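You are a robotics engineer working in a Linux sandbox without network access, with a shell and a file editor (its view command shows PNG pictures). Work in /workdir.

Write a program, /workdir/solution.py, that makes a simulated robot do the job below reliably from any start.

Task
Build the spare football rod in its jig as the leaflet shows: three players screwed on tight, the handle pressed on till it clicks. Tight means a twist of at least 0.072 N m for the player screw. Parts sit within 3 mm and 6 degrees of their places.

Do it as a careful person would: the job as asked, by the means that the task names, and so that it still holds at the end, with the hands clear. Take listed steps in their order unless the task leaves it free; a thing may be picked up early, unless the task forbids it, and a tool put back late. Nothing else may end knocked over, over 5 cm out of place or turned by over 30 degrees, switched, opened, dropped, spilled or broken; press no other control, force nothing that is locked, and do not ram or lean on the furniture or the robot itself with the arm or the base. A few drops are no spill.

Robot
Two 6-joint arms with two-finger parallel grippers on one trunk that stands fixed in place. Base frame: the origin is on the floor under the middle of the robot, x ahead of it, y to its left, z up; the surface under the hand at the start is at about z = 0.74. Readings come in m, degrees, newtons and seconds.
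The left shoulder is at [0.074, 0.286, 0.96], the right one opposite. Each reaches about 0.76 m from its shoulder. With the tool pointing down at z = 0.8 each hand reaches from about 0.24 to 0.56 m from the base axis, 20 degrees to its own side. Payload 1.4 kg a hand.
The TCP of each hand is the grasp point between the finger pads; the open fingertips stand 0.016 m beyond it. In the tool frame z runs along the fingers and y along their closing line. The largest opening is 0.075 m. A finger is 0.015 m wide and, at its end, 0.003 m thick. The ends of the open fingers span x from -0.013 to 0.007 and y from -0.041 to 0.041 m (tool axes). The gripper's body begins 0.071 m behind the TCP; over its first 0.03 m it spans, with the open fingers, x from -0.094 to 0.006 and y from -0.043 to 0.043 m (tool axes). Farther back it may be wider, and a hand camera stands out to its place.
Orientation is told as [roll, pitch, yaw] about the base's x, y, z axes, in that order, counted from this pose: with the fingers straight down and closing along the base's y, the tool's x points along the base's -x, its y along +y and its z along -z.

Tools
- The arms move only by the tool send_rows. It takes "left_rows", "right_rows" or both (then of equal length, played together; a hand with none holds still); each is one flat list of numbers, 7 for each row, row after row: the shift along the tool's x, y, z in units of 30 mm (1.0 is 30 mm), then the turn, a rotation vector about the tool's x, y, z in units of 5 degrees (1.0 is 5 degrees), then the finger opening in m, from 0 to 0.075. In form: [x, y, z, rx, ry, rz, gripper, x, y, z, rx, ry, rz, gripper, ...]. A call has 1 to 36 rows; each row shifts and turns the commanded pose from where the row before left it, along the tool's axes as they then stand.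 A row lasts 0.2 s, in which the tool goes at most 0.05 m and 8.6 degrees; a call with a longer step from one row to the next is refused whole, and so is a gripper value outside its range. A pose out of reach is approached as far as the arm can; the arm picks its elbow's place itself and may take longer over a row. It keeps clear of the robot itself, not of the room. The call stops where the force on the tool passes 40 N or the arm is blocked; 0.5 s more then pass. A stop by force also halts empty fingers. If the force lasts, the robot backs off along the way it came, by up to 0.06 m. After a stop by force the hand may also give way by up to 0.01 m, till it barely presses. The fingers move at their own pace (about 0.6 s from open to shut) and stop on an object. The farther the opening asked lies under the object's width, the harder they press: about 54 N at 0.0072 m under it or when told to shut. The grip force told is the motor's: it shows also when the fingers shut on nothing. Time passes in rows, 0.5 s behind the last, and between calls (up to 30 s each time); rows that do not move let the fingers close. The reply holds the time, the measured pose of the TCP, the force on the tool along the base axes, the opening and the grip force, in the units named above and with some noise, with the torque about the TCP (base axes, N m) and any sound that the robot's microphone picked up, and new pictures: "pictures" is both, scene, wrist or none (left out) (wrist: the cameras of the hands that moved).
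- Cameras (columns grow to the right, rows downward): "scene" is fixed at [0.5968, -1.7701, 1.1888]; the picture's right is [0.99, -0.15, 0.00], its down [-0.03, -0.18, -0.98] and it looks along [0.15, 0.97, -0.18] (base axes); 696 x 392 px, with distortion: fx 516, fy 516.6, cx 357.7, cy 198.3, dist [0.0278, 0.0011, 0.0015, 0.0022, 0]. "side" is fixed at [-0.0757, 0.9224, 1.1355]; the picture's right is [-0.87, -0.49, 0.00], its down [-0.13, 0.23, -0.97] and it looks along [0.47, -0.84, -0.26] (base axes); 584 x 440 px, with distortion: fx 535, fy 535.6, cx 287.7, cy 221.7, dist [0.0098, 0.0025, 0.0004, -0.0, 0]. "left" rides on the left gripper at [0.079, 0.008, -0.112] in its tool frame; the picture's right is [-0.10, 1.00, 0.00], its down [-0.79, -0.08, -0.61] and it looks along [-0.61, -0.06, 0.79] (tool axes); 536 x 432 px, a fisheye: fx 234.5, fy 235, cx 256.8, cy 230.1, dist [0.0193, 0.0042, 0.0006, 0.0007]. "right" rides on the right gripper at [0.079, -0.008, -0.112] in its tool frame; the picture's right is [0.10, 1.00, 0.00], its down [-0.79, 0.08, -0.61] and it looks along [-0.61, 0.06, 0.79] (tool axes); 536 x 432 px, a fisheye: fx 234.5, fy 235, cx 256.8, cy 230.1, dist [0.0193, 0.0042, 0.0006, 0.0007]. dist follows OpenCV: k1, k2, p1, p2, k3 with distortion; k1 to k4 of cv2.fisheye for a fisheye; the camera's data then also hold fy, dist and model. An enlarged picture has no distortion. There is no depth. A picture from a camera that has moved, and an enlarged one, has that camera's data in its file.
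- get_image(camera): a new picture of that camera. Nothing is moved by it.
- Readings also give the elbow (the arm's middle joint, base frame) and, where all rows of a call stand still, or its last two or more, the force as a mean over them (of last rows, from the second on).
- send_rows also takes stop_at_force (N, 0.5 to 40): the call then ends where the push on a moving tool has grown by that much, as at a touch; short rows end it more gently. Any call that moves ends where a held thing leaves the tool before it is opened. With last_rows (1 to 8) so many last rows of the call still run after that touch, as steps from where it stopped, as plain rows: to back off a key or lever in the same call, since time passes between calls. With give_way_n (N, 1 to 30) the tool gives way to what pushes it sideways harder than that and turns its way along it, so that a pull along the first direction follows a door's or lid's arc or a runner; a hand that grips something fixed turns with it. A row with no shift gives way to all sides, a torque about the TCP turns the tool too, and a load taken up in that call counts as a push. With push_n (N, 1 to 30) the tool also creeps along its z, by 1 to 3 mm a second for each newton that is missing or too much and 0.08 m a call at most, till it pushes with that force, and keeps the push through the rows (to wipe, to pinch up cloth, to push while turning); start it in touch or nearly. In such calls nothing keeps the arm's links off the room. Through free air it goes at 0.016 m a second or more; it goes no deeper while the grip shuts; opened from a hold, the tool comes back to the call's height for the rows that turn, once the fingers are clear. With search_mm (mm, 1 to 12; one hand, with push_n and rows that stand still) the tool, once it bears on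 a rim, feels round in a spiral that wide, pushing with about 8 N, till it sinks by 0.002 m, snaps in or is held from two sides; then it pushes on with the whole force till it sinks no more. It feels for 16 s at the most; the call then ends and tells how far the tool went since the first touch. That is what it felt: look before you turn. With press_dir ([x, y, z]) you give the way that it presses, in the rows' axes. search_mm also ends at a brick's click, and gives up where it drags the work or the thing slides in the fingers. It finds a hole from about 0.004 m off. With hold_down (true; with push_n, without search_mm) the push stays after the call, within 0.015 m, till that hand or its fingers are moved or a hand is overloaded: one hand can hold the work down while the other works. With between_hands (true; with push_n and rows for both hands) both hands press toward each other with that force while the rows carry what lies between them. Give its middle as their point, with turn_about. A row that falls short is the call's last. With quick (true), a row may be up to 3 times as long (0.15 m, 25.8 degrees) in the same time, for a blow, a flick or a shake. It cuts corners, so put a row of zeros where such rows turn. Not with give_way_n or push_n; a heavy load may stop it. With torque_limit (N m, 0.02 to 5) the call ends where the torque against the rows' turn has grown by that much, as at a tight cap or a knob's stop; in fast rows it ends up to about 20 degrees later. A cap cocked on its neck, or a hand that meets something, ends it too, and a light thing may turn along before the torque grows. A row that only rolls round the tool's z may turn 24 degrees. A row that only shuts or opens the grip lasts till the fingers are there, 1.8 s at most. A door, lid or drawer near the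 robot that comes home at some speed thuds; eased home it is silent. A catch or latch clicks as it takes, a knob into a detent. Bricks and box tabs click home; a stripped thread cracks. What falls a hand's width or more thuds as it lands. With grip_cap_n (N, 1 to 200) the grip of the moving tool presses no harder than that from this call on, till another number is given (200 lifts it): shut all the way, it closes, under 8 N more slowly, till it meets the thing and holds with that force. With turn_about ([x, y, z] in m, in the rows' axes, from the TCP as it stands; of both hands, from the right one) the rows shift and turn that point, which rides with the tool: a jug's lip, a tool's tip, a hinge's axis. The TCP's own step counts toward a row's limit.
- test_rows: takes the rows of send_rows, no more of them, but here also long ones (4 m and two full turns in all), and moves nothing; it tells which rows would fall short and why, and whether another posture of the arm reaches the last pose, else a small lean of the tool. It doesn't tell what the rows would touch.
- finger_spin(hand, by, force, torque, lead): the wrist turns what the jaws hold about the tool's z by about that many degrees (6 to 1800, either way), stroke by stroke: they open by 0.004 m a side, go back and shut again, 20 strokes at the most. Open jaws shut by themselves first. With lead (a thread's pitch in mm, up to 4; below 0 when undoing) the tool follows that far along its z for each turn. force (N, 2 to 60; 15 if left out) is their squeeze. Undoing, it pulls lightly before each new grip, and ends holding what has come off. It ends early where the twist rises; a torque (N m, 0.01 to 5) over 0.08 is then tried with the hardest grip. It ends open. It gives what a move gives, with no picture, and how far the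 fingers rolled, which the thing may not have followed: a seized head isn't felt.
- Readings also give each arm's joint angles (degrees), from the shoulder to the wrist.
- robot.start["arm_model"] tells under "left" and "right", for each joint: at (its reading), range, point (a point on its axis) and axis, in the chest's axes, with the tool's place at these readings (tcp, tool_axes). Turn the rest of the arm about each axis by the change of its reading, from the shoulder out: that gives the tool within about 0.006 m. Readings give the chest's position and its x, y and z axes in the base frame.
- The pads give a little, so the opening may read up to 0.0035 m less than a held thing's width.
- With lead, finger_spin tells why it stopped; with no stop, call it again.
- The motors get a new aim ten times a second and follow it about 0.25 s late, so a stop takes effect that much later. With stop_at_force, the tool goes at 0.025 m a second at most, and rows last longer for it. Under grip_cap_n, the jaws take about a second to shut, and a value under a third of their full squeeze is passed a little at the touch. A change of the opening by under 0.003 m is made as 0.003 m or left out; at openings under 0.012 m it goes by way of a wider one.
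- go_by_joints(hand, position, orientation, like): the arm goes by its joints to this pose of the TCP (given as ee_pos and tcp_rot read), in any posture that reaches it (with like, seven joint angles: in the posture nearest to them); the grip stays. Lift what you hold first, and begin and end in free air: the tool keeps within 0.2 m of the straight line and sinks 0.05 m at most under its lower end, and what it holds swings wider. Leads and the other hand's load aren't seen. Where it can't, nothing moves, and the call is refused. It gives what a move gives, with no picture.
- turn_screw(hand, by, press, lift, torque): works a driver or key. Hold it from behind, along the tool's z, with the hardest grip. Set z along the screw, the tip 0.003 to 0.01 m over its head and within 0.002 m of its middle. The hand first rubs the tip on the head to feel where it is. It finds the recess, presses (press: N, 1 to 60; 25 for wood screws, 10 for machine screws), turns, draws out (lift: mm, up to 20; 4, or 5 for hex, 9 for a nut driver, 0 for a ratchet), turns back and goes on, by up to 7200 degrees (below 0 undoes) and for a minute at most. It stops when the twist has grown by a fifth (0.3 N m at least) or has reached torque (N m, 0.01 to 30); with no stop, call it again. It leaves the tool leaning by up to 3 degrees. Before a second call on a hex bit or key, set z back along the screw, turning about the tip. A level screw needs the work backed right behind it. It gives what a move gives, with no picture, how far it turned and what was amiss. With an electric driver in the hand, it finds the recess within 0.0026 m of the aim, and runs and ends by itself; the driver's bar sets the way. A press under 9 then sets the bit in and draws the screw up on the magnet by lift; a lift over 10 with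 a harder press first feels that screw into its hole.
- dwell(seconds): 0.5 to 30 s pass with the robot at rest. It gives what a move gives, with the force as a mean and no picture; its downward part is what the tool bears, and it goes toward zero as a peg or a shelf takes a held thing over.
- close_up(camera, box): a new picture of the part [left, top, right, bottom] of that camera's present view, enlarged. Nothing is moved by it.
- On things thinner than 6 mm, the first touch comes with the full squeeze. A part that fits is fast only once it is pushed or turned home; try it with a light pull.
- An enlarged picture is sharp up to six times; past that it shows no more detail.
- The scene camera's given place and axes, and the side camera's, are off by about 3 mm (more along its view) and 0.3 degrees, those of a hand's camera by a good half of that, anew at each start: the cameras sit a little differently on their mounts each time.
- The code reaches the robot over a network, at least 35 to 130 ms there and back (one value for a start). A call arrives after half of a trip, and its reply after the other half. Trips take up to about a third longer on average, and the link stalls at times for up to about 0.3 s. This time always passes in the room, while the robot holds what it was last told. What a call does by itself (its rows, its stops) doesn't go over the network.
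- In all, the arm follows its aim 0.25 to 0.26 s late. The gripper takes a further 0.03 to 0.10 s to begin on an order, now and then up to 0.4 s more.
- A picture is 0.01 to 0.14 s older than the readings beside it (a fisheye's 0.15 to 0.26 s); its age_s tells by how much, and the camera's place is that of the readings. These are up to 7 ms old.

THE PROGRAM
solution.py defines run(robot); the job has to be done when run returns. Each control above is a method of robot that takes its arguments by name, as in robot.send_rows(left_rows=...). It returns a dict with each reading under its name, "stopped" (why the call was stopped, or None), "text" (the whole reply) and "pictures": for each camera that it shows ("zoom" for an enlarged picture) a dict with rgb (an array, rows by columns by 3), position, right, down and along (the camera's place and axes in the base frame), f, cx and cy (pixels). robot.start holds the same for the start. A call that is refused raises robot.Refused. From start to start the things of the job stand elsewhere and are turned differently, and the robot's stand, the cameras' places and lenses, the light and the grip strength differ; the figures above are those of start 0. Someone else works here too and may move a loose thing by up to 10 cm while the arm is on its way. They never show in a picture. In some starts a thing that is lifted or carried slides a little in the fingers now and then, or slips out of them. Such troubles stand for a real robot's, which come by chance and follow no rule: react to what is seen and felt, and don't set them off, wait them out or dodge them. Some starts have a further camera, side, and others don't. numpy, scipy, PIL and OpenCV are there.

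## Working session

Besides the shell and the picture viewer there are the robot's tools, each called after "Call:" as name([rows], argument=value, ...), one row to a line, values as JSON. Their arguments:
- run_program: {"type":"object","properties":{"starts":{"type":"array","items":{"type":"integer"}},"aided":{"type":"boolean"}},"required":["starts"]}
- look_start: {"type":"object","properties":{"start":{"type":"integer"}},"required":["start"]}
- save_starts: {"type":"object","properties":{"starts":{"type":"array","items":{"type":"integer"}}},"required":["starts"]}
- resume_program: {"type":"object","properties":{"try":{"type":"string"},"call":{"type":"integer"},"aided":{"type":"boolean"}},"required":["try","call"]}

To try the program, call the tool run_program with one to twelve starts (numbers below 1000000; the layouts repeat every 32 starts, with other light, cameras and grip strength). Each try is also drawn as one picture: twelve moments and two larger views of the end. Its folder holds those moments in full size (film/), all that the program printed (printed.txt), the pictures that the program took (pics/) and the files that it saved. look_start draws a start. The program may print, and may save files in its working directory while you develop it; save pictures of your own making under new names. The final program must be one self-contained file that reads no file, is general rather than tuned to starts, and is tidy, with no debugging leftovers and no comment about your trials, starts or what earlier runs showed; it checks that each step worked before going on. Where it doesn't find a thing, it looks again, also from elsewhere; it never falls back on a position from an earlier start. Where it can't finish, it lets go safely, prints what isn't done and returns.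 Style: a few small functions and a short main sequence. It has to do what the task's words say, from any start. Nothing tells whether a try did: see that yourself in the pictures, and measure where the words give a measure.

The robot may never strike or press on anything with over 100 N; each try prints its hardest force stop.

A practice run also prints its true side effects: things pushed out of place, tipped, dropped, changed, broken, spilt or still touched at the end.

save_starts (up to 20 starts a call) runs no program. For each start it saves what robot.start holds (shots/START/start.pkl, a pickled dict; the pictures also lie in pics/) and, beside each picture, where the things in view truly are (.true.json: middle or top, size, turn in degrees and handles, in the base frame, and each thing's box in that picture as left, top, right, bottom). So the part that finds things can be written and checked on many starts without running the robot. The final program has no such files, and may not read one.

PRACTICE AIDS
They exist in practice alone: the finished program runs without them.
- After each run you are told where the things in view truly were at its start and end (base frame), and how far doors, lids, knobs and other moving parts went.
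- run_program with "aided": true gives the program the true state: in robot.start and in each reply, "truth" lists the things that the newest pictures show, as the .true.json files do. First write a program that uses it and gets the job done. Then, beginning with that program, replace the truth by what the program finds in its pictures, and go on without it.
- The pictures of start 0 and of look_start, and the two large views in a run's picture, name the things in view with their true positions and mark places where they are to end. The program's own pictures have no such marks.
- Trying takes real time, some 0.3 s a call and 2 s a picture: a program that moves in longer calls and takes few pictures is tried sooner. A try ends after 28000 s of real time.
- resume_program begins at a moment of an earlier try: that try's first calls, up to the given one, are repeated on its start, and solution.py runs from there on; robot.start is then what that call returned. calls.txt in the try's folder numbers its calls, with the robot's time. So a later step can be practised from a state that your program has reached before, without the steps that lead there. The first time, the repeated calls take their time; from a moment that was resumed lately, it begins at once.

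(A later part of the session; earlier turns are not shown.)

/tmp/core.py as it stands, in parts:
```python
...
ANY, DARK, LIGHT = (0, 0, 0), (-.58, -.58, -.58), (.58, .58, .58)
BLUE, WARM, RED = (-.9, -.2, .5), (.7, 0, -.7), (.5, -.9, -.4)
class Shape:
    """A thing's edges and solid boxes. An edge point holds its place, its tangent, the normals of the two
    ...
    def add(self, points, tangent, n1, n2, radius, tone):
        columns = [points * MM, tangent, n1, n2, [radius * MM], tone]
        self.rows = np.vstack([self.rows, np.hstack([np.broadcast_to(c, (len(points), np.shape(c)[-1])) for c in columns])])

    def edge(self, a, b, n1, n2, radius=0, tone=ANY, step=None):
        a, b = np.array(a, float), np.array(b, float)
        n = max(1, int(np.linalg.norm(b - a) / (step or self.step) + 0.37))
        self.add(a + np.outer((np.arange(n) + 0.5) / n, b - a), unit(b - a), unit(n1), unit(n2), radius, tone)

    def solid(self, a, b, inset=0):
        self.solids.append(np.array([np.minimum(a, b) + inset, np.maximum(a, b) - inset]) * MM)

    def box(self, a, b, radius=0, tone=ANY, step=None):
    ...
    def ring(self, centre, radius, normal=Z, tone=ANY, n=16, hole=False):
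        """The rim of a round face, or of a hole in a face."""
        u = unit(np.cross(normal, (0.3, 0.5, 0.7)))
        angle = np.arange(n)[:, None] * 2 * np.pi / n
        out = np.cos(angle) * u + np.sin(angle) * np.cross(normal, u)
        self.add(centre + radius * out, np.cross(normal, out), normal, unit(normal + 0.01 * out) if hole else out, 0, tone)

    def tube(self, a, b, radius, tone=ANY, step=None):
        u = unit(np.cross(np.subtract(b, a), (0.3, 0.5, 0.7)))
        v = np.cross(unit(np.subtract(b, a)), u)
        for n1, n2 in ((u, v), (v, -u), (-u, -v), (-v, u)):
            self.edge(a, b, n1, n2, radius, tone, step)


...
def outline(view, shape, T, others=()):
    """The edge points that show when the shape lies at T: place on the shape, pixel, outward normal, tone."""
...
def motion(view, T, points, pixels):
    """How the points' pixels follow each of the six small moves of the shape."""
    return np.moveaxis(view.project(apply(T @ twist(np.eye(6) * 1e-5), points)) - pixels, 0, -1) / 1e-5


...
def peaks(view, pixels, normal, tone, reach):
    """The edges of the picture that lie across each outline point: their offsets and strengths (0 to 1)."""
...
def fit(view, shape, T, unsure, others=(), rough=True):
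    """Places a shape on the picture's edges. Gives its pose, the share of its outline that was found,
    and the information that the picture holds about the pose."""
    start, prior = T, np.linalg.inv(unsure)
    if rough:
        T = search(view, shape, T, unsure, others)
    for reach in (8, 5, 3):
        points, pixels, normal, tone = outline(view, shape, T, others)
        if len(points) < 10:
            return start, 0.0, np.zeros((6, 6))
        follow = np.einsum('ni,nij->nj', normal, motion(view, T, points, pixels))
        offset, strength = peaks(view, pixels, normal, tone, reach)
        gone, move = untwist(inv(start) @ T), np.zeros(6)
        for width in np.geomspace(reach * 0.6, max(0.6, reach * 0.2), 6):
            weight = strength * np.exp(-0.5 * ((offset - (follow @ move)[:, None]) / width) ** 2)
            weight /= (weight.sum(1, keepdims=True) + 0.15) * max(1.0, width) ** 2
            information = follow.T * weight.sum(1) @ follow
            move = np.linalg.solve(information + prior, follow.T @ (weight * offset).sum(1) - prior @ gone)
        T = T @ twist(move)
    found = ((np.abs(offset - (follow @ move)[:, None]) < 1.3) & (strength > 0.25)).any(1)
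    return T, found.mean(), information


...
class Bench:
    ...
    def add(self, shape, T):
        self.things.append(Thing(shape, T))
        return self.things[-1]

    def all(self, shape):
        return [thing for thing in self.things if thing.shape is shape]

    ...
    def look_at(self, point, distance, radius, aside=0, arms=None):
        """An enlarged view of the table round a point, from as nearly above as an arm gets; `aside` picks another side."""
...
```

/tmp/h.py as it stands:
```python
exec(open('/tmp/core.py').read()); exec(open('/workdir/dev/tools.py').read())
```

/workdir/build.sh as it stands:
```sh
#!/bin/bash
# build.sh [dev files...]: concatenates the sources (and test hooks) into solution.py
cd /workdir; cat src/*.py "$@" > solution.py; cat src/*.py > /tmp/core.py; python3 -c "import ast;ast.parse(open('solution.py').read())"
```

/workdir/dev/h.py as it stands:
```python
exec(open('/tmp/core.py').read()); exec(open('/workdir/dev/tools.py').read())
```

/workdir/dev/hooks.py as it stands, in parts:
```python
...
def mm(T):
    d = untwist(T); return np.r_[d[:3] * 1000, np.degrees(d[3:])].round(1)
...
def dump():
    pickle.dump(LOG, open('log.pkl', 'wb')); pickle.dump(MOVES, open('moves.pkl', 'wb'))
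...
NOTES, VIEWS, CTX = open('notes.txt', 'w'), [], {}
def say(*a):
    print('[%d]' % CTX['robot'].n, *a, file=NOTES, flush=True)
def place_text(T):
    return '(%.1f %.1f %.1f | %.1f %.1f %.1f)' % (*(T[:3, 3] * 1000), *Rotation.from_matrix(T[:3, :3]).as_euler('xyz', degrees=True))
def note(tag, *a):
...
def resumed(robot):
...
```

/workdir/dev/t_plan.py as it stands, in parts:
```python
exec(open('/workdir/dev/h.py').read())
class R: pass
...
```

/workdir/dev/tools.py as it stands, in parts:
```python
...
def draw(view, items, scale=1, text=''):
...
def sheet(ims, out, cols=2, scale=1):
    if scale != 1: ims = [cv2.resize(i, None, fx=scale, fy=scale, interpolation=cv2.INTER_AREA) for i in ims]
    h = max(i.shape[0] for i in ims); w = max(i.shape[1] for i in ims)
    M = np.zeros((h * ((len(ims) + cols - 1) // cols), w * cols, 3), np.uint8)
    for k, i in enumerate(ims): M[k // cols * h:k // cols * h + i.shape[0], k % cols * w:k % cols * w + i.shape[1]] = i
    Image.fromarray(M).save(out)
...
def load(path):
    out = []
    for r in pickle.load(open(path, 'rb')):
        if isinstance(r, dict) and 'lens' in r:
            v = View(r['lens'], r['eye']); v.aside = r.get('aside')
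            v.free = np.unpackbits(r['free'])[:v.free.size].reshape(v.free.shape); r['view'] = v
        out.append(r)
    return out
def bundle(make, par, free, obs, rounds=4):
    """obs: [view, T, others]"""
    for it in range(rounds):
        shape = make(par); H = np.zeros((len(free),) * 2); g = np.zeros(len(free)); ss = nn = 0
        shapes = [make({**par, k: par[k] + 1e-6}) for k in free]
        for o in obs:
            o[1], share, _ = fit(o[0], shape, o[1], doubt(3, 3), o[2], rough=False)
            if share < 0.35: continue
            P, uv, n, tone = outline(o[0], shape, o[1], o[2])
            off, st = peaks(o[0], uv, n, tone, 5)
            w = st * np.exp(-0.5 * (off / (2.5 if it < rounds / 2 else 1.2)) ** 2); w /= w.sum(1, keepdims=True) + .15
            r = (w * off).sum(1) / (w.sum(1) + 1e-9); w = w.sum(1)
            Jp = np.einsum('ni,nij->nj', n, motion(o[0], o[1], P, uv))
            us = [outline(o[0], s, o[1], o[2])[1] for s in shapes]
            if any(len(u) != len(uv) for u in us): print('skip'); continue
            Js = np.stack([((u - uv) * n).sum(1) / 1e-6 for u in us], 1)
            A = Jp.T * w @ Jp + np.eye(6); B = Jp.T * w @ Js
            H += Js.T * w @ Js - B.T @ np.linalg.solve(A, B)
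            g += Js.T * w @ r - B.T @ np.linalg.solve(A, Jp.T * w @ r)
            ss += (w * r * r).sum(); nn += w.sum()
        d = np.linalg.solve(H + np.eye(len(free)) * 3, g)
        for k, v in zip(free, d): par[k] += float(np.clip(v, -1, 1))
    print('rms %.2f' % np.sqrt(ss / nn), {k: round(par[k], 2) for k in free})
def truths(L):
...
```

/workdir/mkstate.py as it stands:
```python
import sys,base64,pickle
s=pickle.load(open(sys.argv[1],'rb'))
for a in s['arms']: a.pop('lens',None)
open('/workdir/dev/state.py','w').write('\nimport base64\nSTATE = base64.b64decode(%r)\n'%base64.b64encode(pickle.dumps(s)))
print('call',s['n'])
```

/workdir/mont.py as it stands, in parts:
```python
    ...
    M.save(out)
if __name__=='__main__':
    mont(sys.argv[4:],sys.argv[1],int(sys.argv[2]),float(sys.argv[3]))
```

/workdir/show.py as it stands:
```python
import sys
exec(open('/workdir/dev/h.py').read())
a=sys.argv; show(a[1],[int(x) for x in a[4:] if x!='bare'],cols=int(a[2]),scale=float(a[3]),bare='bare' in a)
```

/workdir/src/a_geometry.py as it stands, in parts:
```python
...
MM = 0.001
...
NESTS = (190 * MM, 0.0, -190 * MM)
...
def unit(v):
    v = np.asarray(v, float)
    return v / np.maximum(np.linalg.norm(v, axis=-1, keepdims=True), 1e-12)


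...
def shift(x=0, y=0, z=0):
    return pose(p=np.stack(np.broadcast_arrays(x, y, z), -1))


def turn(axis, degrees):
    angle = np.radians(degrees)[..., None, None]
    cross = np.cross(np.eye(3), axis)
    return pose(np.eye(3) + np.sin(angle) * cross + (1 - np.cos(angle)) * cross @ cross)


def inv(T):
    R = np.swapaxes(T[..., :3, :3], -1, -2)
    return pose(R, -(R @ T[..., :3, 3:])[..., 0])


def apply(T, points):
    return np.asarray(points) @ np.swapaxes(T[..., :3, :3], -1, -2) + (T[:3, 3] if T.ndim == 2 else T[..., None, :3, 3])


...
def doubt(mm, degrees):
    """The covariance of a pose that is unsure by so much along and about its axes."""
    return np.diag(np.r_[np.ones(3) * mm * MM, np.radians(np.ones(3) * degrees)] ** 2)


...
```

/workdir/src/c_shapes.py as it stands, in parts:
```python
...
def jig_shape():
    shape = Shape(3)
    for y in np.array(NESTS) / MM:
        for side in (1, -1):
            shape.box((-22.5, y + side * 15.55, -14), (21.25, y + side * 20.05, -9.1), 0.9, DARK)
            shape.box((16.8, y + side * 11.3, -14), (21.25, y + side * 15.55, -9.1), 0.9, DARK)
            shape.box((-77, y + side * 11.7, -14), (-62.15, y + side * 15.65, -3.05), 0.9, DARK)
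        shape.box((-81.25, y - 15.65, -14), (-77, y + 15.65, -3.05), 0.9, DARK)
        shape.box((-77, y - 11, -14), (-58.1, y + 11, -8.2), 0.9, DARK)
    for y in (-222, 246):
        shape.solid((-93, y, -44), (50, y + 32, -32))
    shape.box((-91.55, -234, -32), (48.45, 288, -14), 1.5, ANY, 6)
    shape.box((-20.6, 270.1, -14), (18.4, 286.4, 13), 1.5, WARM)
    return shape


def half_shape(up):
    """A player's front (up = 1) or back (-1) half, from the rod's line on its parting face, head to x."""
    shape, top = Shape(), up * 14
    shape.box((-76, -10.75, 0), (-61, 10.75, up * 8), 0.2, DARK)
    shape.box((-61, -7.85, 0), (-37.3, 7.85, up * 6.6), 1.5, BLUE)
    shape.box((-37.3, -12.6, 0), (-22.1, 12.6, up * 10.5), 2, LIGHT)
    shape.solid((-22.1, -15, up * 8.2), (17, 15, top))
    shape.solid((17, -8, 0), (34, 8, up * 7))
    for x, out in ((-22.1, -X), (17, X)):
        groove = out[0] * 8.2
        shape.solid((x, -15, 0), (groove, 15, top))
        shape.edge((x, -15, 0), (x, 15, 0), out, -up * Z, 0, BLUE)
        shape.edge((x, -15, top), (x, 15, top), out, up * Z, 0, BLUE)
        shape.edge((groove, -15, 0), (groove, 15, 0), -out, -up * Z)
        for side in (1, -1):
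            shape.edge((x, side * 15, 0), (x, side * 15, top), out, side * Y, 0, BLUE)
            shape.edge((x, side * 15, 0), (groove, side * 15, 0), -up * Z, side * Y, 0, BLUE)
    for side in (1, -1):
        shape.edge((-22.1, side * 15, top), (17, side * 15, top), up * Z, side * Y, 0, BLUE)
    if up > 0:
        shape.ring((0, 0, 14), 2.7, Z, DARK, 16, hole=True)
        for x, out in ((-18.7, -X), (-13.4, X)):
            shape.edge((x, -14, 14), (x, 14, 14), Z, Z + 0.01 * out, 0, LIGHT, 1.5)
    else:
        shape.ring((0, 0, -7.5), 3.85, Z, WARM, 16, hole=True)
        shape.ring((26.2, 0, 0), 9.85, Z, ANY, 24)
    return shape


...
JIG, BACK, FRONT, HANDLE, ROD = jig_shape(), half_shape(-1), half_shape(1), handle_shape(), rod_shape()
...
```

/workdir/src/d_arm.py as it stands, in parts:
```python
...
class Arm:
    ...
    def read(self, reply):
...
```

View /tmp/a.png

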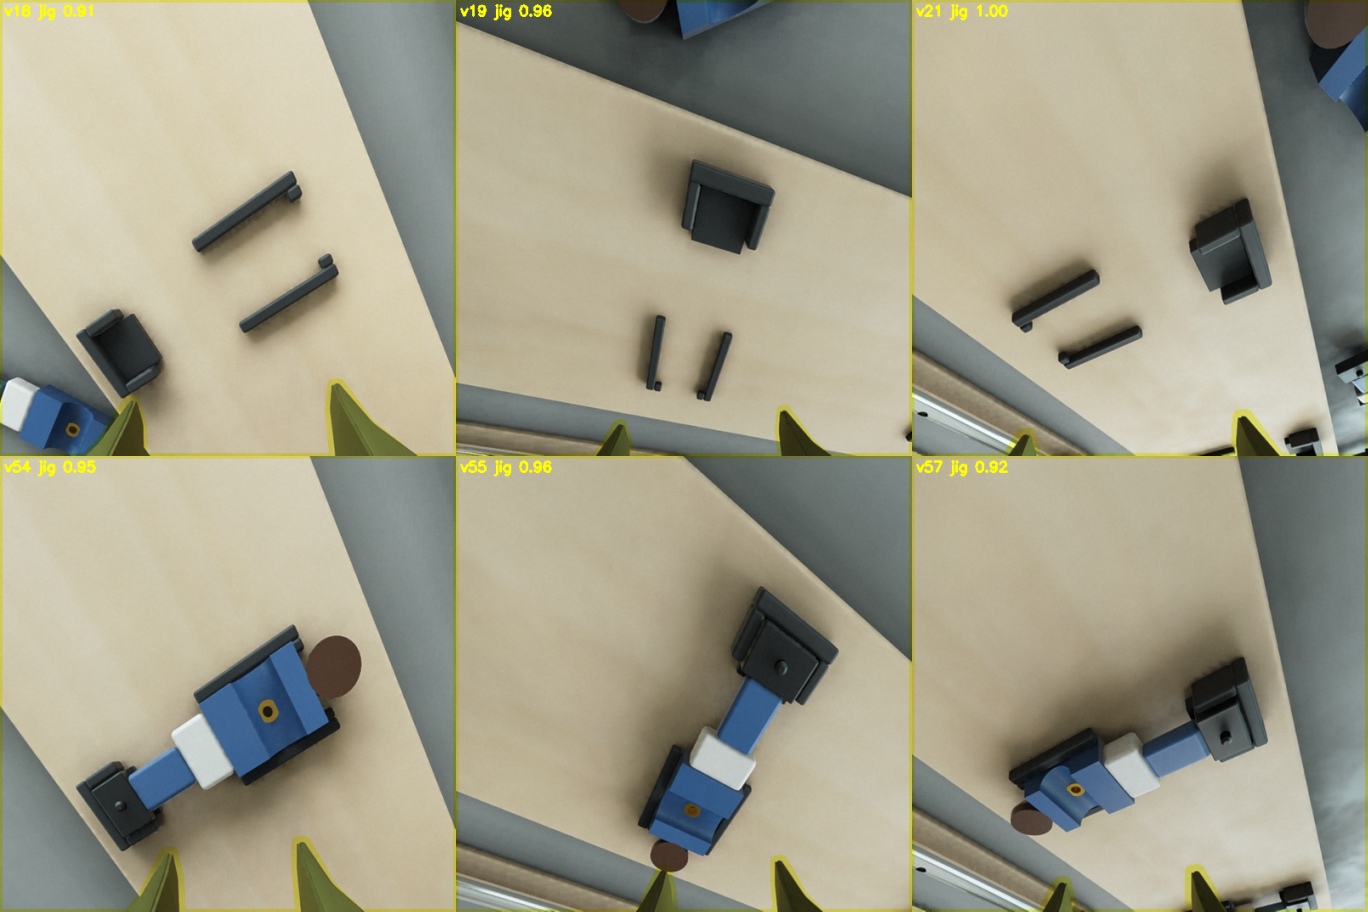

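```bash
cd /workdir; ./build.sh; cat > dev/fit_joint.py <<'E'
exec(open('/workdir/dev/h.py').read())
L=load('/workdir/runs/018_start10/log.pkl')
def jig(p,s=None):
    s=s or Shape(2)
    for y in (190,0,-190):
        for k in (1,-1):
            s.box((p['r0'],y+k*p['ri'],-14),(p['r1'],y+k*p['ro'],p['rz']),p['fr'],DARK)
            s.box((p['tb'],y+k*p['ti'],-14),(p['r1'],y+k*p['ri'],p['rz']),p['fr'],DARK)
            s.box((p['e1'],y+k*p['wi'],-14),(p['w1'],y+k*p['wo'],p['wz']),p['fr'],DARK)
        s.box((p['e0'],y-p['wo'],-14),(p['e1'],y+p['wo'],p['wz']),p['fr'],DARK)
        s.box((p['e1'],y-p['py'],-14),(p['p1'],y+p['py'],p['pz']),p['pr'],DARK)
    s.box((p['b0'],p['by0'],-32),(p['b1'],p['by1'],p['bz']),p['br'],ANY,6)
    s.box((p['s0'],p['sy0'],-14),(p['s1'],p['sy1'],p['sz']),1.5,WARM)
    return s
def back(p,s,o):
    o=np.array(o)
    B=lambda a,b,*r: s.box(o+a,o+b,*r)
    Ed=lambda a,b,*r: s.edge(o+a,o+b,*r)
    z=p['z0']
    B((p['f0'],-p['fy'],z),(p['f1'],p['fy'],-p['fh']),p['ffr'],DARK)
    B((p['f1'],-p['ly'],z),(p['l1'],p['ly'],-p['lh']),p['lr'],BLUE)
    B((p['l1'],-p['sy'],z),(p['t0'],p['sy'],-p['sh']),p['sr'],LIGHT)
    x0,x1,w,g,h=p['t0'],p['t1'],p['ty'],p['g'],14
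    for a,b in (((x0,-w,z),(-g,w,-h)),((g,-w,z),(x1,w,-h)),((x0,-w,-g),(x1,w,-h)),((17,-8,z),(34,8,-7))): s.solid(o+a,o+b)
    for x,n in ((x0,-X),(x1,X)):
        Ed((x,-w,z),(x,w,z),n,Z,0,BLUE); Ed((x,-w,-h),(x,w,-h),n,-Z,0,BLUE)
        Ed((n[0]*g,-w,z),(n[0]*g,w,z),-n,Z)
        for k in (1,-1):
            Ed((x,k*w,z),(x,k*w,-h),n,k*Y,0,BLUE); Ed((x,k*w,z),(n[0]*g,k*w,z),Z,k*Y,0,BLUE)
    for k in (1,-1): Ed((x0,k*w,-h),(x1,k*w,-h),-Z,k*Y,0,BLUE)
    s.ring(o+(p['hx'],0,p['hz']),p['hr'],Z,ANY,24); s.ring(o+(p['ix'],0,-p['iz']),p['ir'],Z,WARM,16,True)
def full(p):
    s=jig(p)
    for k,y in enumerate((190,0,-190)): back(p,s,(p['dx%d'%k],y+p['dy%d'%k],0))
    return s
P=dict(r0=-22.5,r1=21.25,ri=15.55,ro=20.05,rz=-9.1,fr=.9,tb=16.8,ti=11.3,e1=-77,e0=-81.25,wi=11.7,wo=15.65,w1=-62.15,wz=-3.05,py=11,p1=-58.1,pz=-8.2,pr=.9,
 b0=-91.55,b1=48.45,by0=-234,by1=288,bz=-14,br=1.5,s0=-20.6,s1=18.4,sy0=270.1,sy1=286.4,sz=13,
 z0=0,f0=-76,f1=-61,fy=10.75,fh=8,ffr=.2,ly=7.85,l1=-37.3,lh=6.6,lr=1.5,sy=12.6,sh=10.5,sr=2,t0=-22.1,t1=17,ty=15,g=8.2,hx=26.2,hz=0,hr=9.85,ix=0,iz=7.5,ir=3.85,
 dx0=0,dx1=0,dx2=0,dy0=0,dy1=0,dy2=0)
def bundle2(par,free,obs,rounds):
    for it in range(rounds):
        H=np.zeros((len(free),)*2); g=np.zeros(len(free)); ss=nn=0
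        S={m:(m(par),[m({**par,k:par[k]+1e-6}) for k in free]) for m in (jig,full)}
        for o in obs:
            shape,shapes=S[o[3]]
            o[1],share,_=fit(o[0],shape,o[1],doubt(3,3),o[2],rough=False)
            if share<.35: continue
            Pt,uv,n,tone=outline(o[0],shape,o[1],o[2])
            off,st=peaks(o[0],uv,n,tone,6)
            w=st*np.exp(-.5*(off/(2.5 if it<rounds/2 else 1.3))**2); w/=w.sum(1,keepdims=True)+.15
            r=(w*off).sum(1)/(w.sum(1)+1e-9); w=w.sum(1)
            Jp=np.einsum('ni,nij->nj',n,motion(o[0],o[1],Pt,uv))
            us=[outline(o[0],s,o[1],o[2])[1] for s in shapes]
            Js=np.stack([((u-uv)*n).sum(1)/1e-6 if len(u)==len(uv) else 0*r for u in us],1); Js[np.abs(Js)>200]=0
            A=Jp.T*w@Jp+np.eye(6); B=Jp.T*w@Js
            H+=Js.T*w@Js-B.T@np.linalg.solve(A,B); g+=Js.T*w@r-B.T@np.linalg.solve(A,Jp.T*w@r)
            ss+=(w*r*r).sum(); nn+=w.sum()
        d=np.linalg.solve(H+np.eye(len(free))*10,g)
        for k,v in zip(free,d): par[k]+=float(np.clip(v,-.7,.7))
        print('rms %.2f'%np.sqrt(ss/nn),round(nn),flush=True)
    sd=np.sqrt(np.diag(np.linalg.inv(H+np.eye(len(free))*1)))
    print(', '.join('%s=%.2f(%.2f)'%(k,par[k],s) for k,s in zip(free,sd)))
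if __name__=='__main__':
    obs=[]
    for i in list(range(0,24))+list(range(48,66)):
        r=L[i]; it=[x for x in r['items'] if x[0]=='fix'][-1]
        if it[5]<.7: continue
        T=r['eye']@inv(it[2])@it[4]; m=jig if i<24 else full
        T,sh,_=fit(r['view'],m(P),T,doubt(2,1)); obs.append([r['view'],T,(),m])
    print(len(obs))
    bundle2(P,[k for k in P if k not in ('bz','dx1','dy1','ix','fh','lh','sh')],obs,6)
    pickle.dump((P,[(o[1]) for o in obs]),open('/tmp/joint.pkl','wb'))
    sheet([draw(o[0],[(o[3](P),o[1])]) for o in [obs[k] for k in (-21,-11,-9,-5)]],'/tmp/a.png',2,1)
E
time python3 dev/fit_joint.py
```

```text
42
rms 0.90 11147
rms 0.65 11581
rms 0.61 11540
rms 0.48 11147
rms 0.45 11156
rms 0.44 10966
r0=-22.17(0.06), r1=22.13(0.06), ri=15.48(0.02), ro=20.38(0.02), rz=-8.71(0.08), fr=0.92(0.07), tb=17.28(0.08), ti=11.38(0.05), e1=-76.90(0.16), e0=-81.77(0.07), wi=11.43(0.15), wo=15.92(0.02), w1=-62.46(0.07), wz=-2.71(0.08), py=11.08(0.07), p1=-58.35(0.08), pz=-8.03(0.17), pr=0.68(0.22), b0=-92.32(0.07), b1=49.71(0.07), by0=-234.86(0.06), by1=289.86(0.09), br=1.62(0.11), s0=-20.05(0.07), s1=19.67(0.08), sy0=270.79(0.06), sy1=287.85(0.08), sz=13.77(0.14), z0=-0.12(0.05), f0=-77.00(1.00), f1=-61.48(0.06), fy=11.11(0.13), ffr=-1.01(0.28), ly=7.71(0.03), l1=-37.07(0.04), lr=1.42(0.10), sy=12.48(0.04), sr=1.60(0.09), t0=-22.28(0.03), t1=17.04(0.03), ty=15.07(0.02), g=8.13(0.02), hx=26.12(0.05), hz=-0.19(0.07), hr=9.85(0.02), iz=7.67(0.07), ir=3.78(0.03), dx0=-0.42(0.05), dx2=-0.53(0.06), dy0=-0.34(0.03), dy2=0.31(0.03)
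real	2m4.680s
user	2m12.384s
sys	0m0.731s
```

```bash
cd /workdir; python3 - <<'E'
s=open('src/c_shapes.py').read()
a=s.index('    for y in np.array(NESTS) / MM:'); b=s.index('    return shape',a)
s=s[:a]+'''    for y in np.array(NESTS) / MM:
        for side in (1, -1):
            shape.box((-21.9, y + side * 15.5, -14), (22.45, y + side * 20.4, -8.75), 0.9, DARK)
            shape.box((17.55, y + side * 11.4, -14), (22.45, y + side * 15.5, -8.75), 0.9, DARK)
            shape.box((-76.55, y + side * 11.5, -14), (-62.15, y + side * 15.95, -2.75), 0.9, DARK)
        shape.box((-81.45, y - 15.95, -14), (-76.55, y + 15.95, -2.75), 0.9, DARK)
        shape.box((-76.55, y - 11, -14), (-58, y + 11, -8), 0.7, DARK)
    for y in (-222, 246):
        shape.solid((-93, y, -44), (50, y + 32, -32))
    shape.box((-92, -234.9, -32), (50, 289.9, -14), 1.6, ANY, 6)
    shape.box((-19.8, 270.8, -14), (20, 287.9, 13.8), 1.5, WARM)
'''+s[b:]
s=s.replace('''    shape.box((-76, -10.75, 0), (-61, 10.75, up * 8), 0.2, DARK)
    shape.box((-61, -7.85, 0), (-37.3, 7.85, up * 6.6), 1.5, BLUE)
    shape.box((-37.3, -12.6, 0), (-22.1, 12.6, up * 10.5), 2, LIGHT)''','''    shape.box((-76, -10.9, 0), (-61.4, 10.9, up * 8), 0.2, DARK)
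    shape.box((-61.4, -7.75, 0), (-37.1, 7.75, up * 6.6), 1.4, BLUE)
    shape.box((-37.1, -12.5, 0), (-22.2, 12.5, up * 10.5), 1.7, LIGHT)''').replace('-22.1','-22.2').replace('(0, 0, -7.5), 3.85','(0, 0, -7.7), 3.8').replace('(26.2, 0, 0), 9.85','(26.1, 0, 0), 9.85')
open('src/c_shapes.py','w').write(s)
E
./build.sh; cat > /tmp/t.py <<'E'
exec(open('/workdir/dev/h.py').read())
L=load('/workdir/runs/018_start10/log.pkl')
for i in list(range(24,66)):
    r=L[i]; d={}
    for tag,name,eye,T0,T,share in r['items']: d[name]=r['eye']@inv(eye)@T
    if i>=48: d['back']=d['jig']@shift(y=NESTS[(i-48)//6])
    if 'back' not in d or 'jig' not in d: continue
    rel=inv(d['jig'])@d['back']
    if abs(rel[0,3])>.01: continue
    y=round(rel[1,3]/.19)*.19
    B,s1,_=fit(r['view'],BACK,d['back'],doubt(2,2),[(JIG,d['jig'])],rough=False)
    J,s2,_=fit(r['view'],JIG,d['jig'],doubt(3,1),[(BACK,B)],rough=False)
    print(i,mm(shift(y=-y)@rel),mm(shift(y=-y)@inv(J)@B),round(s1,2),round(s2,2))
E
python3 /tmp/t.py
```

```text
27 [-1.7 -1.8 31.1  0.6 -0.5  0.3] [-2.3 -2.  33.5  0.3 -0.  -0. ] 0.78 0.96
28 [-1.5 -0.1 10.3 -0.4  0.4 -0.2] [-2.6 -0.1 12.9 -0.7  0.6 -0.4] 0.74 0.97
29 [ 1.1  0.4  2.2  0.  -0.5  0.1] [ 1.3  0.3  3.2  0.  -0.7  0. ] 0.77 0.93
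30 [ 1.  -0.3 -2.6  0.3  0.  -0. ] [ 1.3 -0.5 -2.2  0.5 -0.9  0.2] 0.84 0.85
34 [-1.3  1.2 26.4  1.  -0.7  0.4] [-1.6  1.3 28.3  0.9 -0.4  0.4] 0.8 0.91
35 [-2.4 -0.2  8.5  0.8 -0.2  0.1] [-3.2 -0.1 10.5  0.7  0.1 -0. ] 0.79 0.97
36 [ 2.8  2.5  3.6  0.  -0.1  0.2] [ 2.7  2.7  5.   0.1 -0.   0.2] 0.8 0.95
37 [ 1.1 -0.1 -0.2  0.1 -0.   0.1] [ 1.  -0.   1.1  0.2  0.   0.2] 0.84 0.97
38 [ 1.6 -0.2 -2.9  0.2 -0.5  0. ] [ 0.3 -0.3 -0.1 -0.  -0.  -0.1] 0.8 0.97
42 [ 0.6 -1.2 22.6  1.1 -0.1 -0.3] [-0.2 -0.9 23.8  1.1 -0.3 -0.1] 0.93 0.88
43 [-2.4  1.   5.1  0.9 -0.5 -0. ] [-3.1  1.   5.9  1.  -0.4 -0.1] 0.88 0.92
44 [ 2.  -0.   3.4  0.3 -0.   0. ] [ 1.5  0.   4.2  0.3 -0.   0. ] 0.88 0.96
45 [ 2.5  1.1  3.7 -0.  -0.2  0.2] [ 2.   1.2  4.5 -0.  -0.3  0.2] 0.88 0.9
46 [ 1.4  0.5  1.2 -0.4 -0.2  0.2] [ 0.8  0.4  1.8 -0.2 -0.1  0.1] 0.93 0.93
47 [ 1.5  0.2 -1.5 -0.1 -0.5  0.1] [ 0.1  0.3 -0.2 -0.1 -0.3  0.1] 0.85 0.95
48 [ 0. -0. -0.  0.  0.  0.] [-0.2 -0.4 -0.4  0.6 -0.6  0.1] 0.75 0.99
49 [-0. -0. -0.  0.  0.  0.] [ 0.6 -0.1 -1.4 -0.5 -0.3 -0.4] 0.9 0.98
50 [-0. -0. -0.  0.  0.  0.] [-0.  -0.7 -0.5 -0.2 -0.6  0.1] 0.93 0.98
51 [-0. -0. -0.  0.  0.  0.] [-0.4 -0.6  0.1 -0.3 -0.8 -0.5] 0.93 0.9
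52 [ 0. -0.  0.  0.  0.  0.] [-0.1 -0.6 -0.1  0.6 -0.   0.2] 0.84 0.93
53 [-0. -0.  0.  0.  0.  0.] [-0.  -0.4 -0.4  0.4  0.6  0. ] 0.75 0.99
54 [0. 0. 0. 0. 0. 0.] [ 0.4 -0.4  0.4  1.6  1.7  0.1] 0.88 0.99
55 [0. 0. 0. 0. 0. 0.] [ 0.9  0.  -1.1 -0.4 -0.4 -0.5] 0.91 1.0
56 [0. 0. 0. 0. 0. 0.] [ 0.2 -0.1  0.5  1.2  1.2 -0.6] 0.88 0.98
57 [0. 0. 0. 0. 0. 0.] [ 0.7  0.3 -0.6  0.  -0.3 -0.2] 0.94 0.93
58 [0. 0. 0. 0. 0. 0.] [ 0.1 -0.7 -0.5  0.5  0.7 -0.6] 0.84 0.91
59 [0. 0. 0. 0. 0. 0.] [ 0.2 -0.1  0.2 -0.1  0.8 -0.1] 0.89 0.96
60 [ 0. -0.  0.  0.  0.  0.] [-0.2  0.3  0.4  0.7  1.3  0.2] 0.8 0.97
61 [ 0. -0. -0.  0.  0.  0.] [-0.1  0.6 -0.6  0.  -0.9 -0.2] 0.88 0.91
62 [ 0. -0.  0.  0.  0.  0.] [ 0.5  0.2 -1.2  0.1 -0.2  0.2] 0.84 1.0
63 [ 0. -0. -0.  0.  0.  0.] [-0.4  0.3  0.1 -0.2 -0.2  0.1] 0.94 0.92
64 [-0. -0.  0.  0.  0.  0.] [-0.2  0.1 -0.1  0.3 -0.2  0.2] 0.93 0.99
65 [-0. -0. -0.  0.  0.  0.] [-0.   0.6 -0.5 -0.2  0.2  0.1] 0.84 0.96
```

```bash
cd /workdir; python3 mkstate.py runs/018_start10/state.pkl; cat > dev/e13.py <<'E'

def run(robot):
    bench = resumed(robot); robot = CTX['robot']
    try:
        rod, = bench.all(ROD); say(place_text(rod.T))
        for x, aside, d in ((0, 0, .16), (0, -80, .16), (0, 80, .16), (.19, 0, .16), (-.19, 0, .16), (.25, 0, .17), (-.3, 0, .17), (-.3, 60, .17)):
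            arm, v = bench.look_at(apply(rod.T, x * X), d, .045, aside)
            note('refine', v, rod, rod.T, 1)
    finally:
        dump()
E
./build.sh dev/hooks.py dev/state.py dev/e13.py
```

```text
call 239
```

Call:
resume_program(try="018_start10", call=239, aided=true)

```text
start 10: the program ran to its end; ended at 446 s after 30 calls; force stops 0; side effects: none; picture: runs/019_start10/film.png
truly, at the start (base frame, m): drilled steel rod middle [0.674, 0.071, 0.762], turned 91.0 degrees; player back half middle [0.467, 0.413, 0.749], turned -75.0 degrees; player front half middle [0.383, -0.037, 0.747], turned -143.0 degrees; player back half middle [0.417, 0.281, 0.749], turned 17.0 degrees; player front half middle [0.405, -0.215, 0.747], turned -6.0 degrees; player back half middle [0.406, 0.089, 0.749], turned -151.0 degrees; player front half middle [0.468, -0.379, 0.747], turned 116.0 degrees; player screw middle [0.617, -0.13, 0.743], turned -178.0 degrees; player screw middle [0.488, -0.316, 0.743], turned -121.0 degrees; player screw middle [0.35, -0.177, 0.743], turned 140.0 degrees; rod handle middle [0.601, -0.274, 0.756], turned -93.0 degrees; screw block middle [0.485, -0.24, 0.75], turned -90.0 degrees; electric cross screwdriver middle [0.6, -0.391, 0.899], turned 0.0 degrees; way bar (green end pushed in: it drives in; red: o middle [0.6, -0.396, 0.848], slid to 0.005 (shut -0.005, open 0.005); electric cross screwdriver shaft middle [0.6, -0.39, 0.795], turned to -0.0 degrees (shut 0.0, open 360.0); tool block middle [0.6, -0.39, 0.775], turned 0.0 degrees
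truly, at the end (base frame, m): drilled steel rod middle [0.674, 0.071, 0.762], turned 91.0 degrees; player back half middle [0.525, 0.28, 0.779], turned -90.0 degrees; player front half middle [0.383, -0.037, 0.747], turned -143.0 degrees; player back half middle [0.525, 0.09, 0.779], turned -90.0 degrees; player front half middle [0.405, -0.215, 0.747], turned -6.0 degrees; player back half middle [0.525, -0.1, 0.779], turned -90.0 degrees; player front half middle [0.468, -0.379, 0.747], turned 116.0 degrees; player screw middle [0.617, -0.13, 0.743], turned -178.0 degrees; player screw middle [0.488, -0.316, 0.743], turned -121.0 degrees; player screw middle [0.35, -0.177, 0.743], turned 140.0 degrees; rod handle middle [0.601, -0.274, 0.756], turned -93.0 degrees; screw block middle [0.485, -0.24, 0.75], turned -90.0 degrees; electric cross screwdriver shaft middle [0.6, -0.39, 0.795], turned to -0.0 degrees (shut 0.0, open 360.0); tool block middle [0.6, -0.39, 0.775], turned 0.0 degrees; way bar (green end pushed in: it drives in; red: o middle [0.6, -0.396, 0.848], slid to 0.005 (shut -0.005, open 0.005); electric cross screwdriver middle [0.6, -0.391, 0.899], turned 0.0 degrees
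truly, parts that move: way bar (green end pushed in: it drives in; red: o slides from -5 (shut) to 5 (open) mm: 5 at the start, 5 to 5 on the way, 5 at the end; electric cross screwdriver shaft turns from 0 (shut) to 360 (open) degrees: -0 at the start, -0 to -0 on the way, -0 at the end
```

```bash
cd /workdir; python3 show.py 019_start10 4 0.7 0 1 2 3 4 5 6 7
```

```text
(no output)
```

View /tmp/a.png

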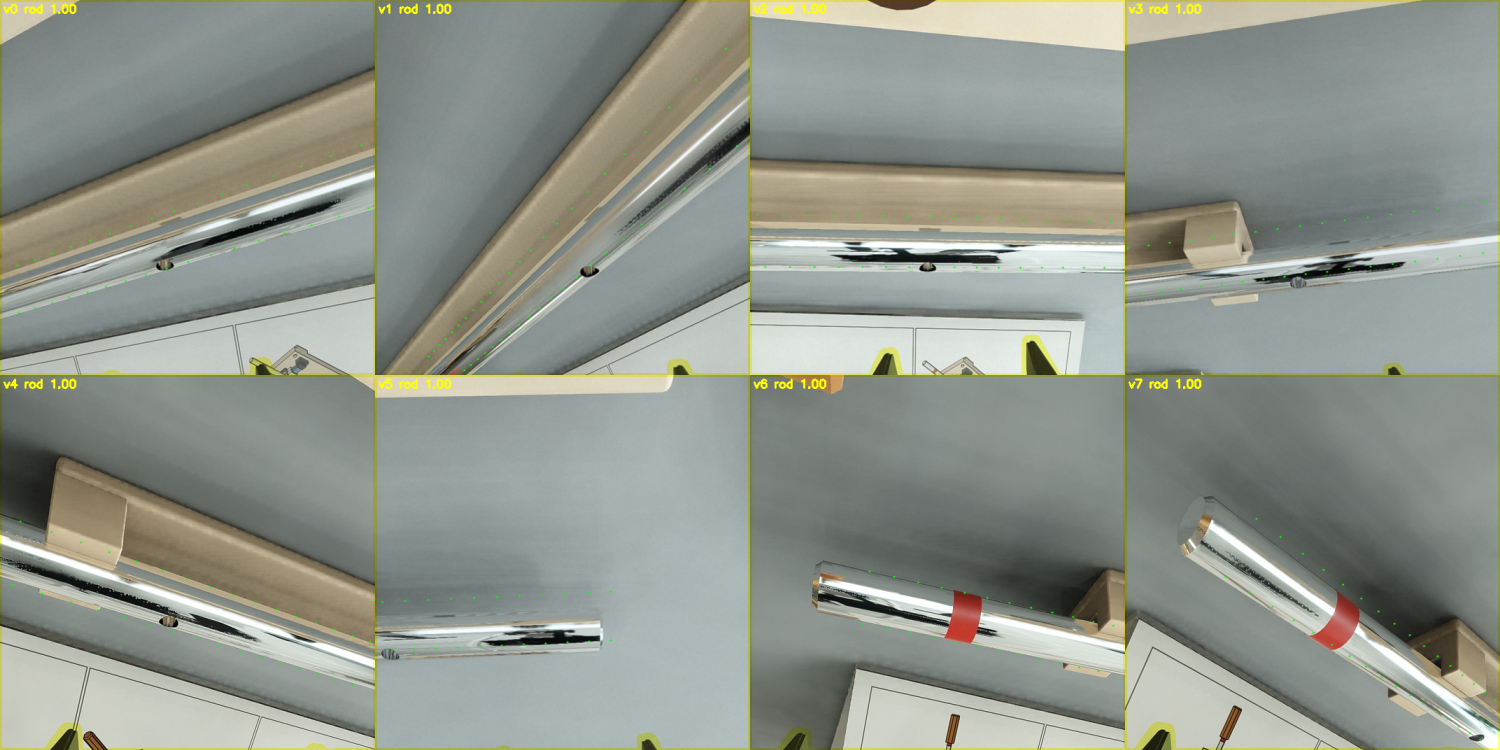

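```bash
cd /workdir; python3 show.py 019_start10 3 0.95 3 4 7 bare
```

```text
(no output)
```

View /tmp/a.png

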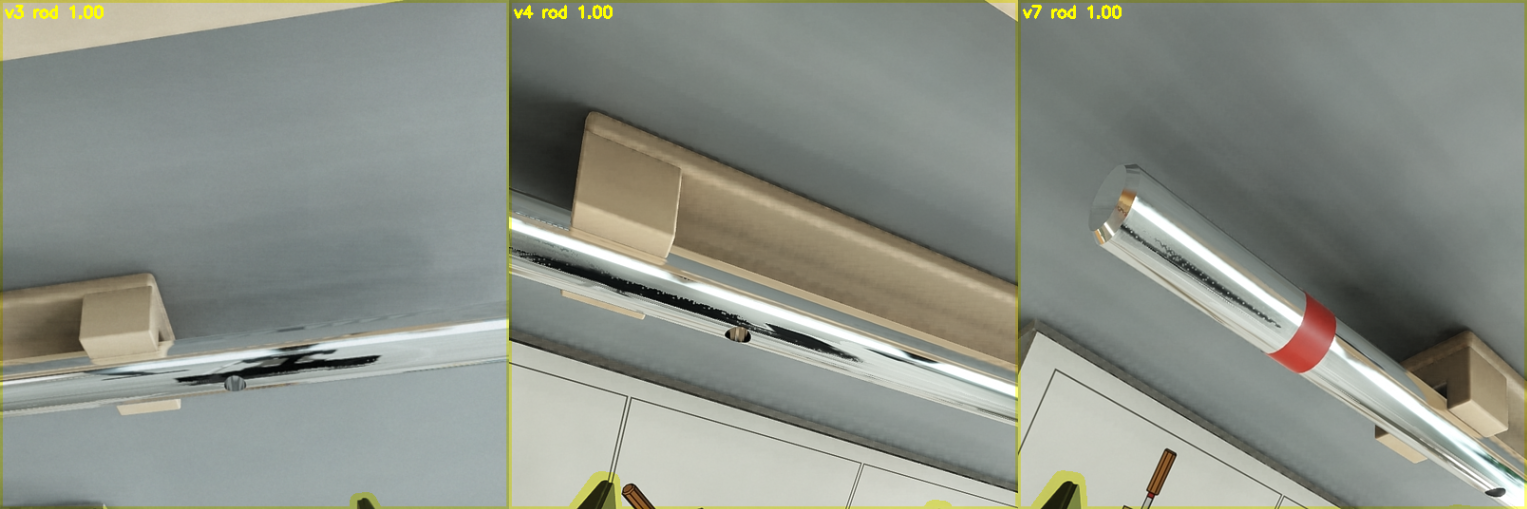

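```bash
cd /workdir; grep -ho '"name": "rod rest"[^}]*' -r shots/*/pics/*.true.json shots/*/*.true.json 2>/dev/null | cut -c1-150 | sort -u | head -12; python3 - <<'E'
import json,glob
for n in range(12):
    th={}
    for p in glob.glob(f'/workdir/shots/{n}/**/*.true.json',recursive=True):
        d=json.load(open(p))
        for t in (d if isinstance(d,list) else d.get('things',d)): th[t['name']]=t
    print(n,[(k,th[k]['centre'],th[k].get('size'),th[k]['yaw']) for k in ('rod rest','drilled steel rod') if k in th], th.get('screw block',{}).get('centre'))
E
```

```text
"name": "rod rest", "centre": [0.632, 0.113, 0.751], "size": [0.4, 0.032, 0.023], "yaw": -94.0, "tilt": 0, "foot_top_z": [0.74, 0.763], "box": [229, 2
"name": "rod rest", "centre": [0.632, 0.113, 0.751], "size": [0.4, 0.032, 0.023], "yaw": -94.0, "tilt": 0, "foot_top_z": [0.74, 0.763], "box": [262, 1
"name": "rod rest", "centre": [0.632, 0.113, 0.751], "size": [0.4, 0.032, 0.023], "yaw": -94.0, "tilt": 0, "foot_top_z": [0.74, 0.763], "box": [334, 2
"name": "rod rest", "centre": [0.632, 0.113, 0.751], "size": [0.4, 0.032, 0.023], "yaw": -94.0, "tilt": 0, "foot_top_z": [0.74, 0.763], "box": [388, 2
"name": "rod rest", "centre": [0.632, 0.296, 0.751], "size": [0.4, 0.032, 0.023], "yaw": -85.0, "tilt": 0, "foot_top_z": [0.74, 0.763], "box": [241, 1
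"name": "rod rest", "centre": [0.632, 0.296, 0.751], "size": [0.4, 0.032, 0.023], "yaw": -85.0, "tilt": 0, "foot_top_z": [0.74, 0.763], "box": [256, 2
"name": "rod rest", "centre": [0.632, 0.296, 0.751], "size": [0.4, 0.032, 0.023], "yaw": -85.0, "tilt": 0, "foot_top_z": [0.74, 0.763], "box": [358, 2
"name": "rod rest", "centre": [0.632, 0.296, 0.751], "size": [0.4, 0.032, 0.023], "yaw": -85.0, "tilt": 0, "foot_top_z": [0.74, 0.763], "box": [378, 2
0 [('drilled steel rod', [0.651, 0.099, 0.762], [0.016, 0.016, 0.6], 90.0)] [0.435, -0.29, 0.75]
1 [('rod rest', [0.632, 0.296, 0.751], [0.4, 0.032, 0.023], -85.0), ('drilled steel rod', [0.632, 0.296, 0.762], [0.016, 0.016, 0.6], 95.0)] [0.435, -0.14, 0.75]
2 [('drilled steel rod', [0.645, 0.197, 0.762], [0.016, 0.016, 0.6], 89.0)] [0.435, -0.19, 0.75]
3 [('drilled steel rod', [0.58, 0.068, 0.762], [0.016, 0.016, 0.6], 92.0)] [0.385, -0.24, 0.75]
4 [('drilled steel rod', [0.649, 0.127, 0.762], [0.016, 0.016, 0.6], 89.0)] [0.435, -0.24, 0.75]
5 [('drilled steel rod', [0.621, 0.259, 0.762], [0.016, 0.016, 0.6], 95.0)] [0.435, -0.09, 0.75]
6 [('rod rest', [0.632, 0.113, 0.751], [0.4, 0.032, 0.023], -94.0), ('drilled steel rod', [0.632, 0.113, 0.762], [0.016, 0.016, 0.6], 86.0)] [0.435, -0.24, 0.75]
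7 [('drilled steel rod', [0.605, 0.24, 0.762], [0.016, 0.016, 0.6], 90.0)] [0.435, -0.14, 0.75]
8 [('drilled steel rod', [0.628, 0.077, 0.762], [0.016, 0.016, 0.6], 90.0)] [0.435, -0.24, 0.75]
9 [('drilled steel rod', [0.596, 0.031, 0.762], [0.016, 0.016, 0.6], 91.0)] [0.435, -0.29, 0.75]
10 [('drilled steel rod', [0.674, 0.071, 0.762], [0.016, 0.016, 0.6], 91.0)] [0.485, -0.24, 0.75]
11 [('drilled steel rod', [0.687, 0.099, 0.762], [0.016, 0.016, 0.6], 90.0)] [0.485, -0.24, 0.75]
```

```bash
cd /workdir; cat > dev/fit_rod.py <<'E'
exec(open('/workdir/dev/h.py').read())
L=load('/workdir/runs/019_start10/log.pkl')
def make(p):
    s=Shape(2)
    s.box((p['a'],-p['w'],-22),(p['b'],p['w'],p['zb']),p['r'],WARM,4)
    for x0,x1 in ((p['a'],p['a']+p['l']),(p['b']-p['l'],p['b'])):
        for k in (1,-1): s.box((x0,k*p['wi'],p['zb']),(x1,k*p['wo'],p['zt']),p['r2'],WARM)
    s.solid((-330,-7.4,-3),(270,7.4,3)); s.solid((-330,-5.6,-5.6),(270,5.6,5.6)); s.solid((-330,-3,-7.4),(270,3,7.4))
    out=turn(X,np.arange(0,360,10.))[:,:3,1]
    for x,d in ((p['r0'],-X),(p['r1'],X)): s.add(x*X+p['rr']*out+p['rz']*Z,np.cross(X,out),out,unit(out+.01*d),0,RED)
    s.tube((p['r0'],0,p['rz']),(p['r1'],0,p['rz']),p['rr'],RED)
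    rad=turn(Z,np.arange(0,360,15.))[:,:3,0]
    for x in (190,0,-190):
        P=p['h']*rad; P[:,2]=np.sqrt(64-P[:,1]**2); n=unit(P*(0,1,1)); t=unit(np.roll(P,-1,0)-np.roll(P,1,0))
        R=turn(X,p['roll'])[:3,:3]
        s.add(P@R.T+(x+p['hx'])*X,t@R.T,n@R.T,unit(n+.01*rad)@R.T,0,ANY)
    return s
P=dict(a=-230,b=170,w=16,zb=-16,r=1,l=20,wi=8.5,wo=16,zt=1,r2=1,r0=-292,r1=-280,rr=8.1,rz=0,h=3,roll=0,hx=0)
obs=[]
for r in L:
    T=r['items'][0][3]
    for u in (doubt(6,.3),doubt(2,.3)): T,sh,_=fit(r['view'],make(P),T,u)
    print(mm(inv(r['items'][0][3])@T),round(sh,2)); obs.append([r['view'],T,()])
obs=[obs[k] for k in (0,1,2,3,4,6,7)]
for k in range(3): bundle(make,P,['zb','r','l','wi','wo','zt','r2','r0','r1','rr','h','roll','hx'],obs)
sheet([draw(o[0],[(make(P),o[1])]) for o in obs[1:]],'/tmp/a.png',3,.85)
E
python3 dev/fit_rod.py
```

```text
[-8.2 -8.9 -5.5 -0.2 -0.2 -0.2] 0.98
[-10.8  -9.1  -4.   -0.1   0.   -0. ] 1.0
[ -7.1 -10.8  -4.7  -0.   -0.3  -0.2] 0.98
[ -7.9 -12.2  -3.2  -0.    0.3  -0. ] 0.62
[-9.4 -9.3 -6.3 -0.1  0.1 -0.6] 0.71
[-3.8 -4.3  0.9  0.  -0.  -0. ] 1.0
[ -6.1 -10.6  -5.9  -0.2  -0.4  -0.4] 0.52
[  1.6 -11.4  -5.7  -0.3  -0.1  -0.6] 0.44
rms 0.31 {'zb': -16.35, 'r': 1.15, 'l': 19.97, 'wi': 7.69, 'wo': 15.79, 'zt': 0.67, 'r2': 0.3, 'r0': -290.5, 'r1': -280.48, 'rr': 8.1, 'h': 3.07, 'roll': -0.91, 'hx': 0.3}
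rms 0.36 {'zb': -17.91, 'r': 1.6, 'l': 19.71, 'wi': 8.27, 'wo': 15.31, 'zt': 0.27, 'r2': -1.28, 'r0': -290.01, 'r1': -280.08, 'rr': 8.02, 'h': 3.03, 'roll': -1.97, 'hx': 0.05}
rms 0.36 {'zb': -17.18, 'r': 1.56, 'l': 19.63, 'wi': 8.24, 'wo': 16.0, 'zt': -0.06, 'r2': -1.79, 'r0': -289.47, 'r1': -279.64, 'rr': 7.84, 'h': 3.06, 'roll': -2.81, 'hx': 0.08}
```

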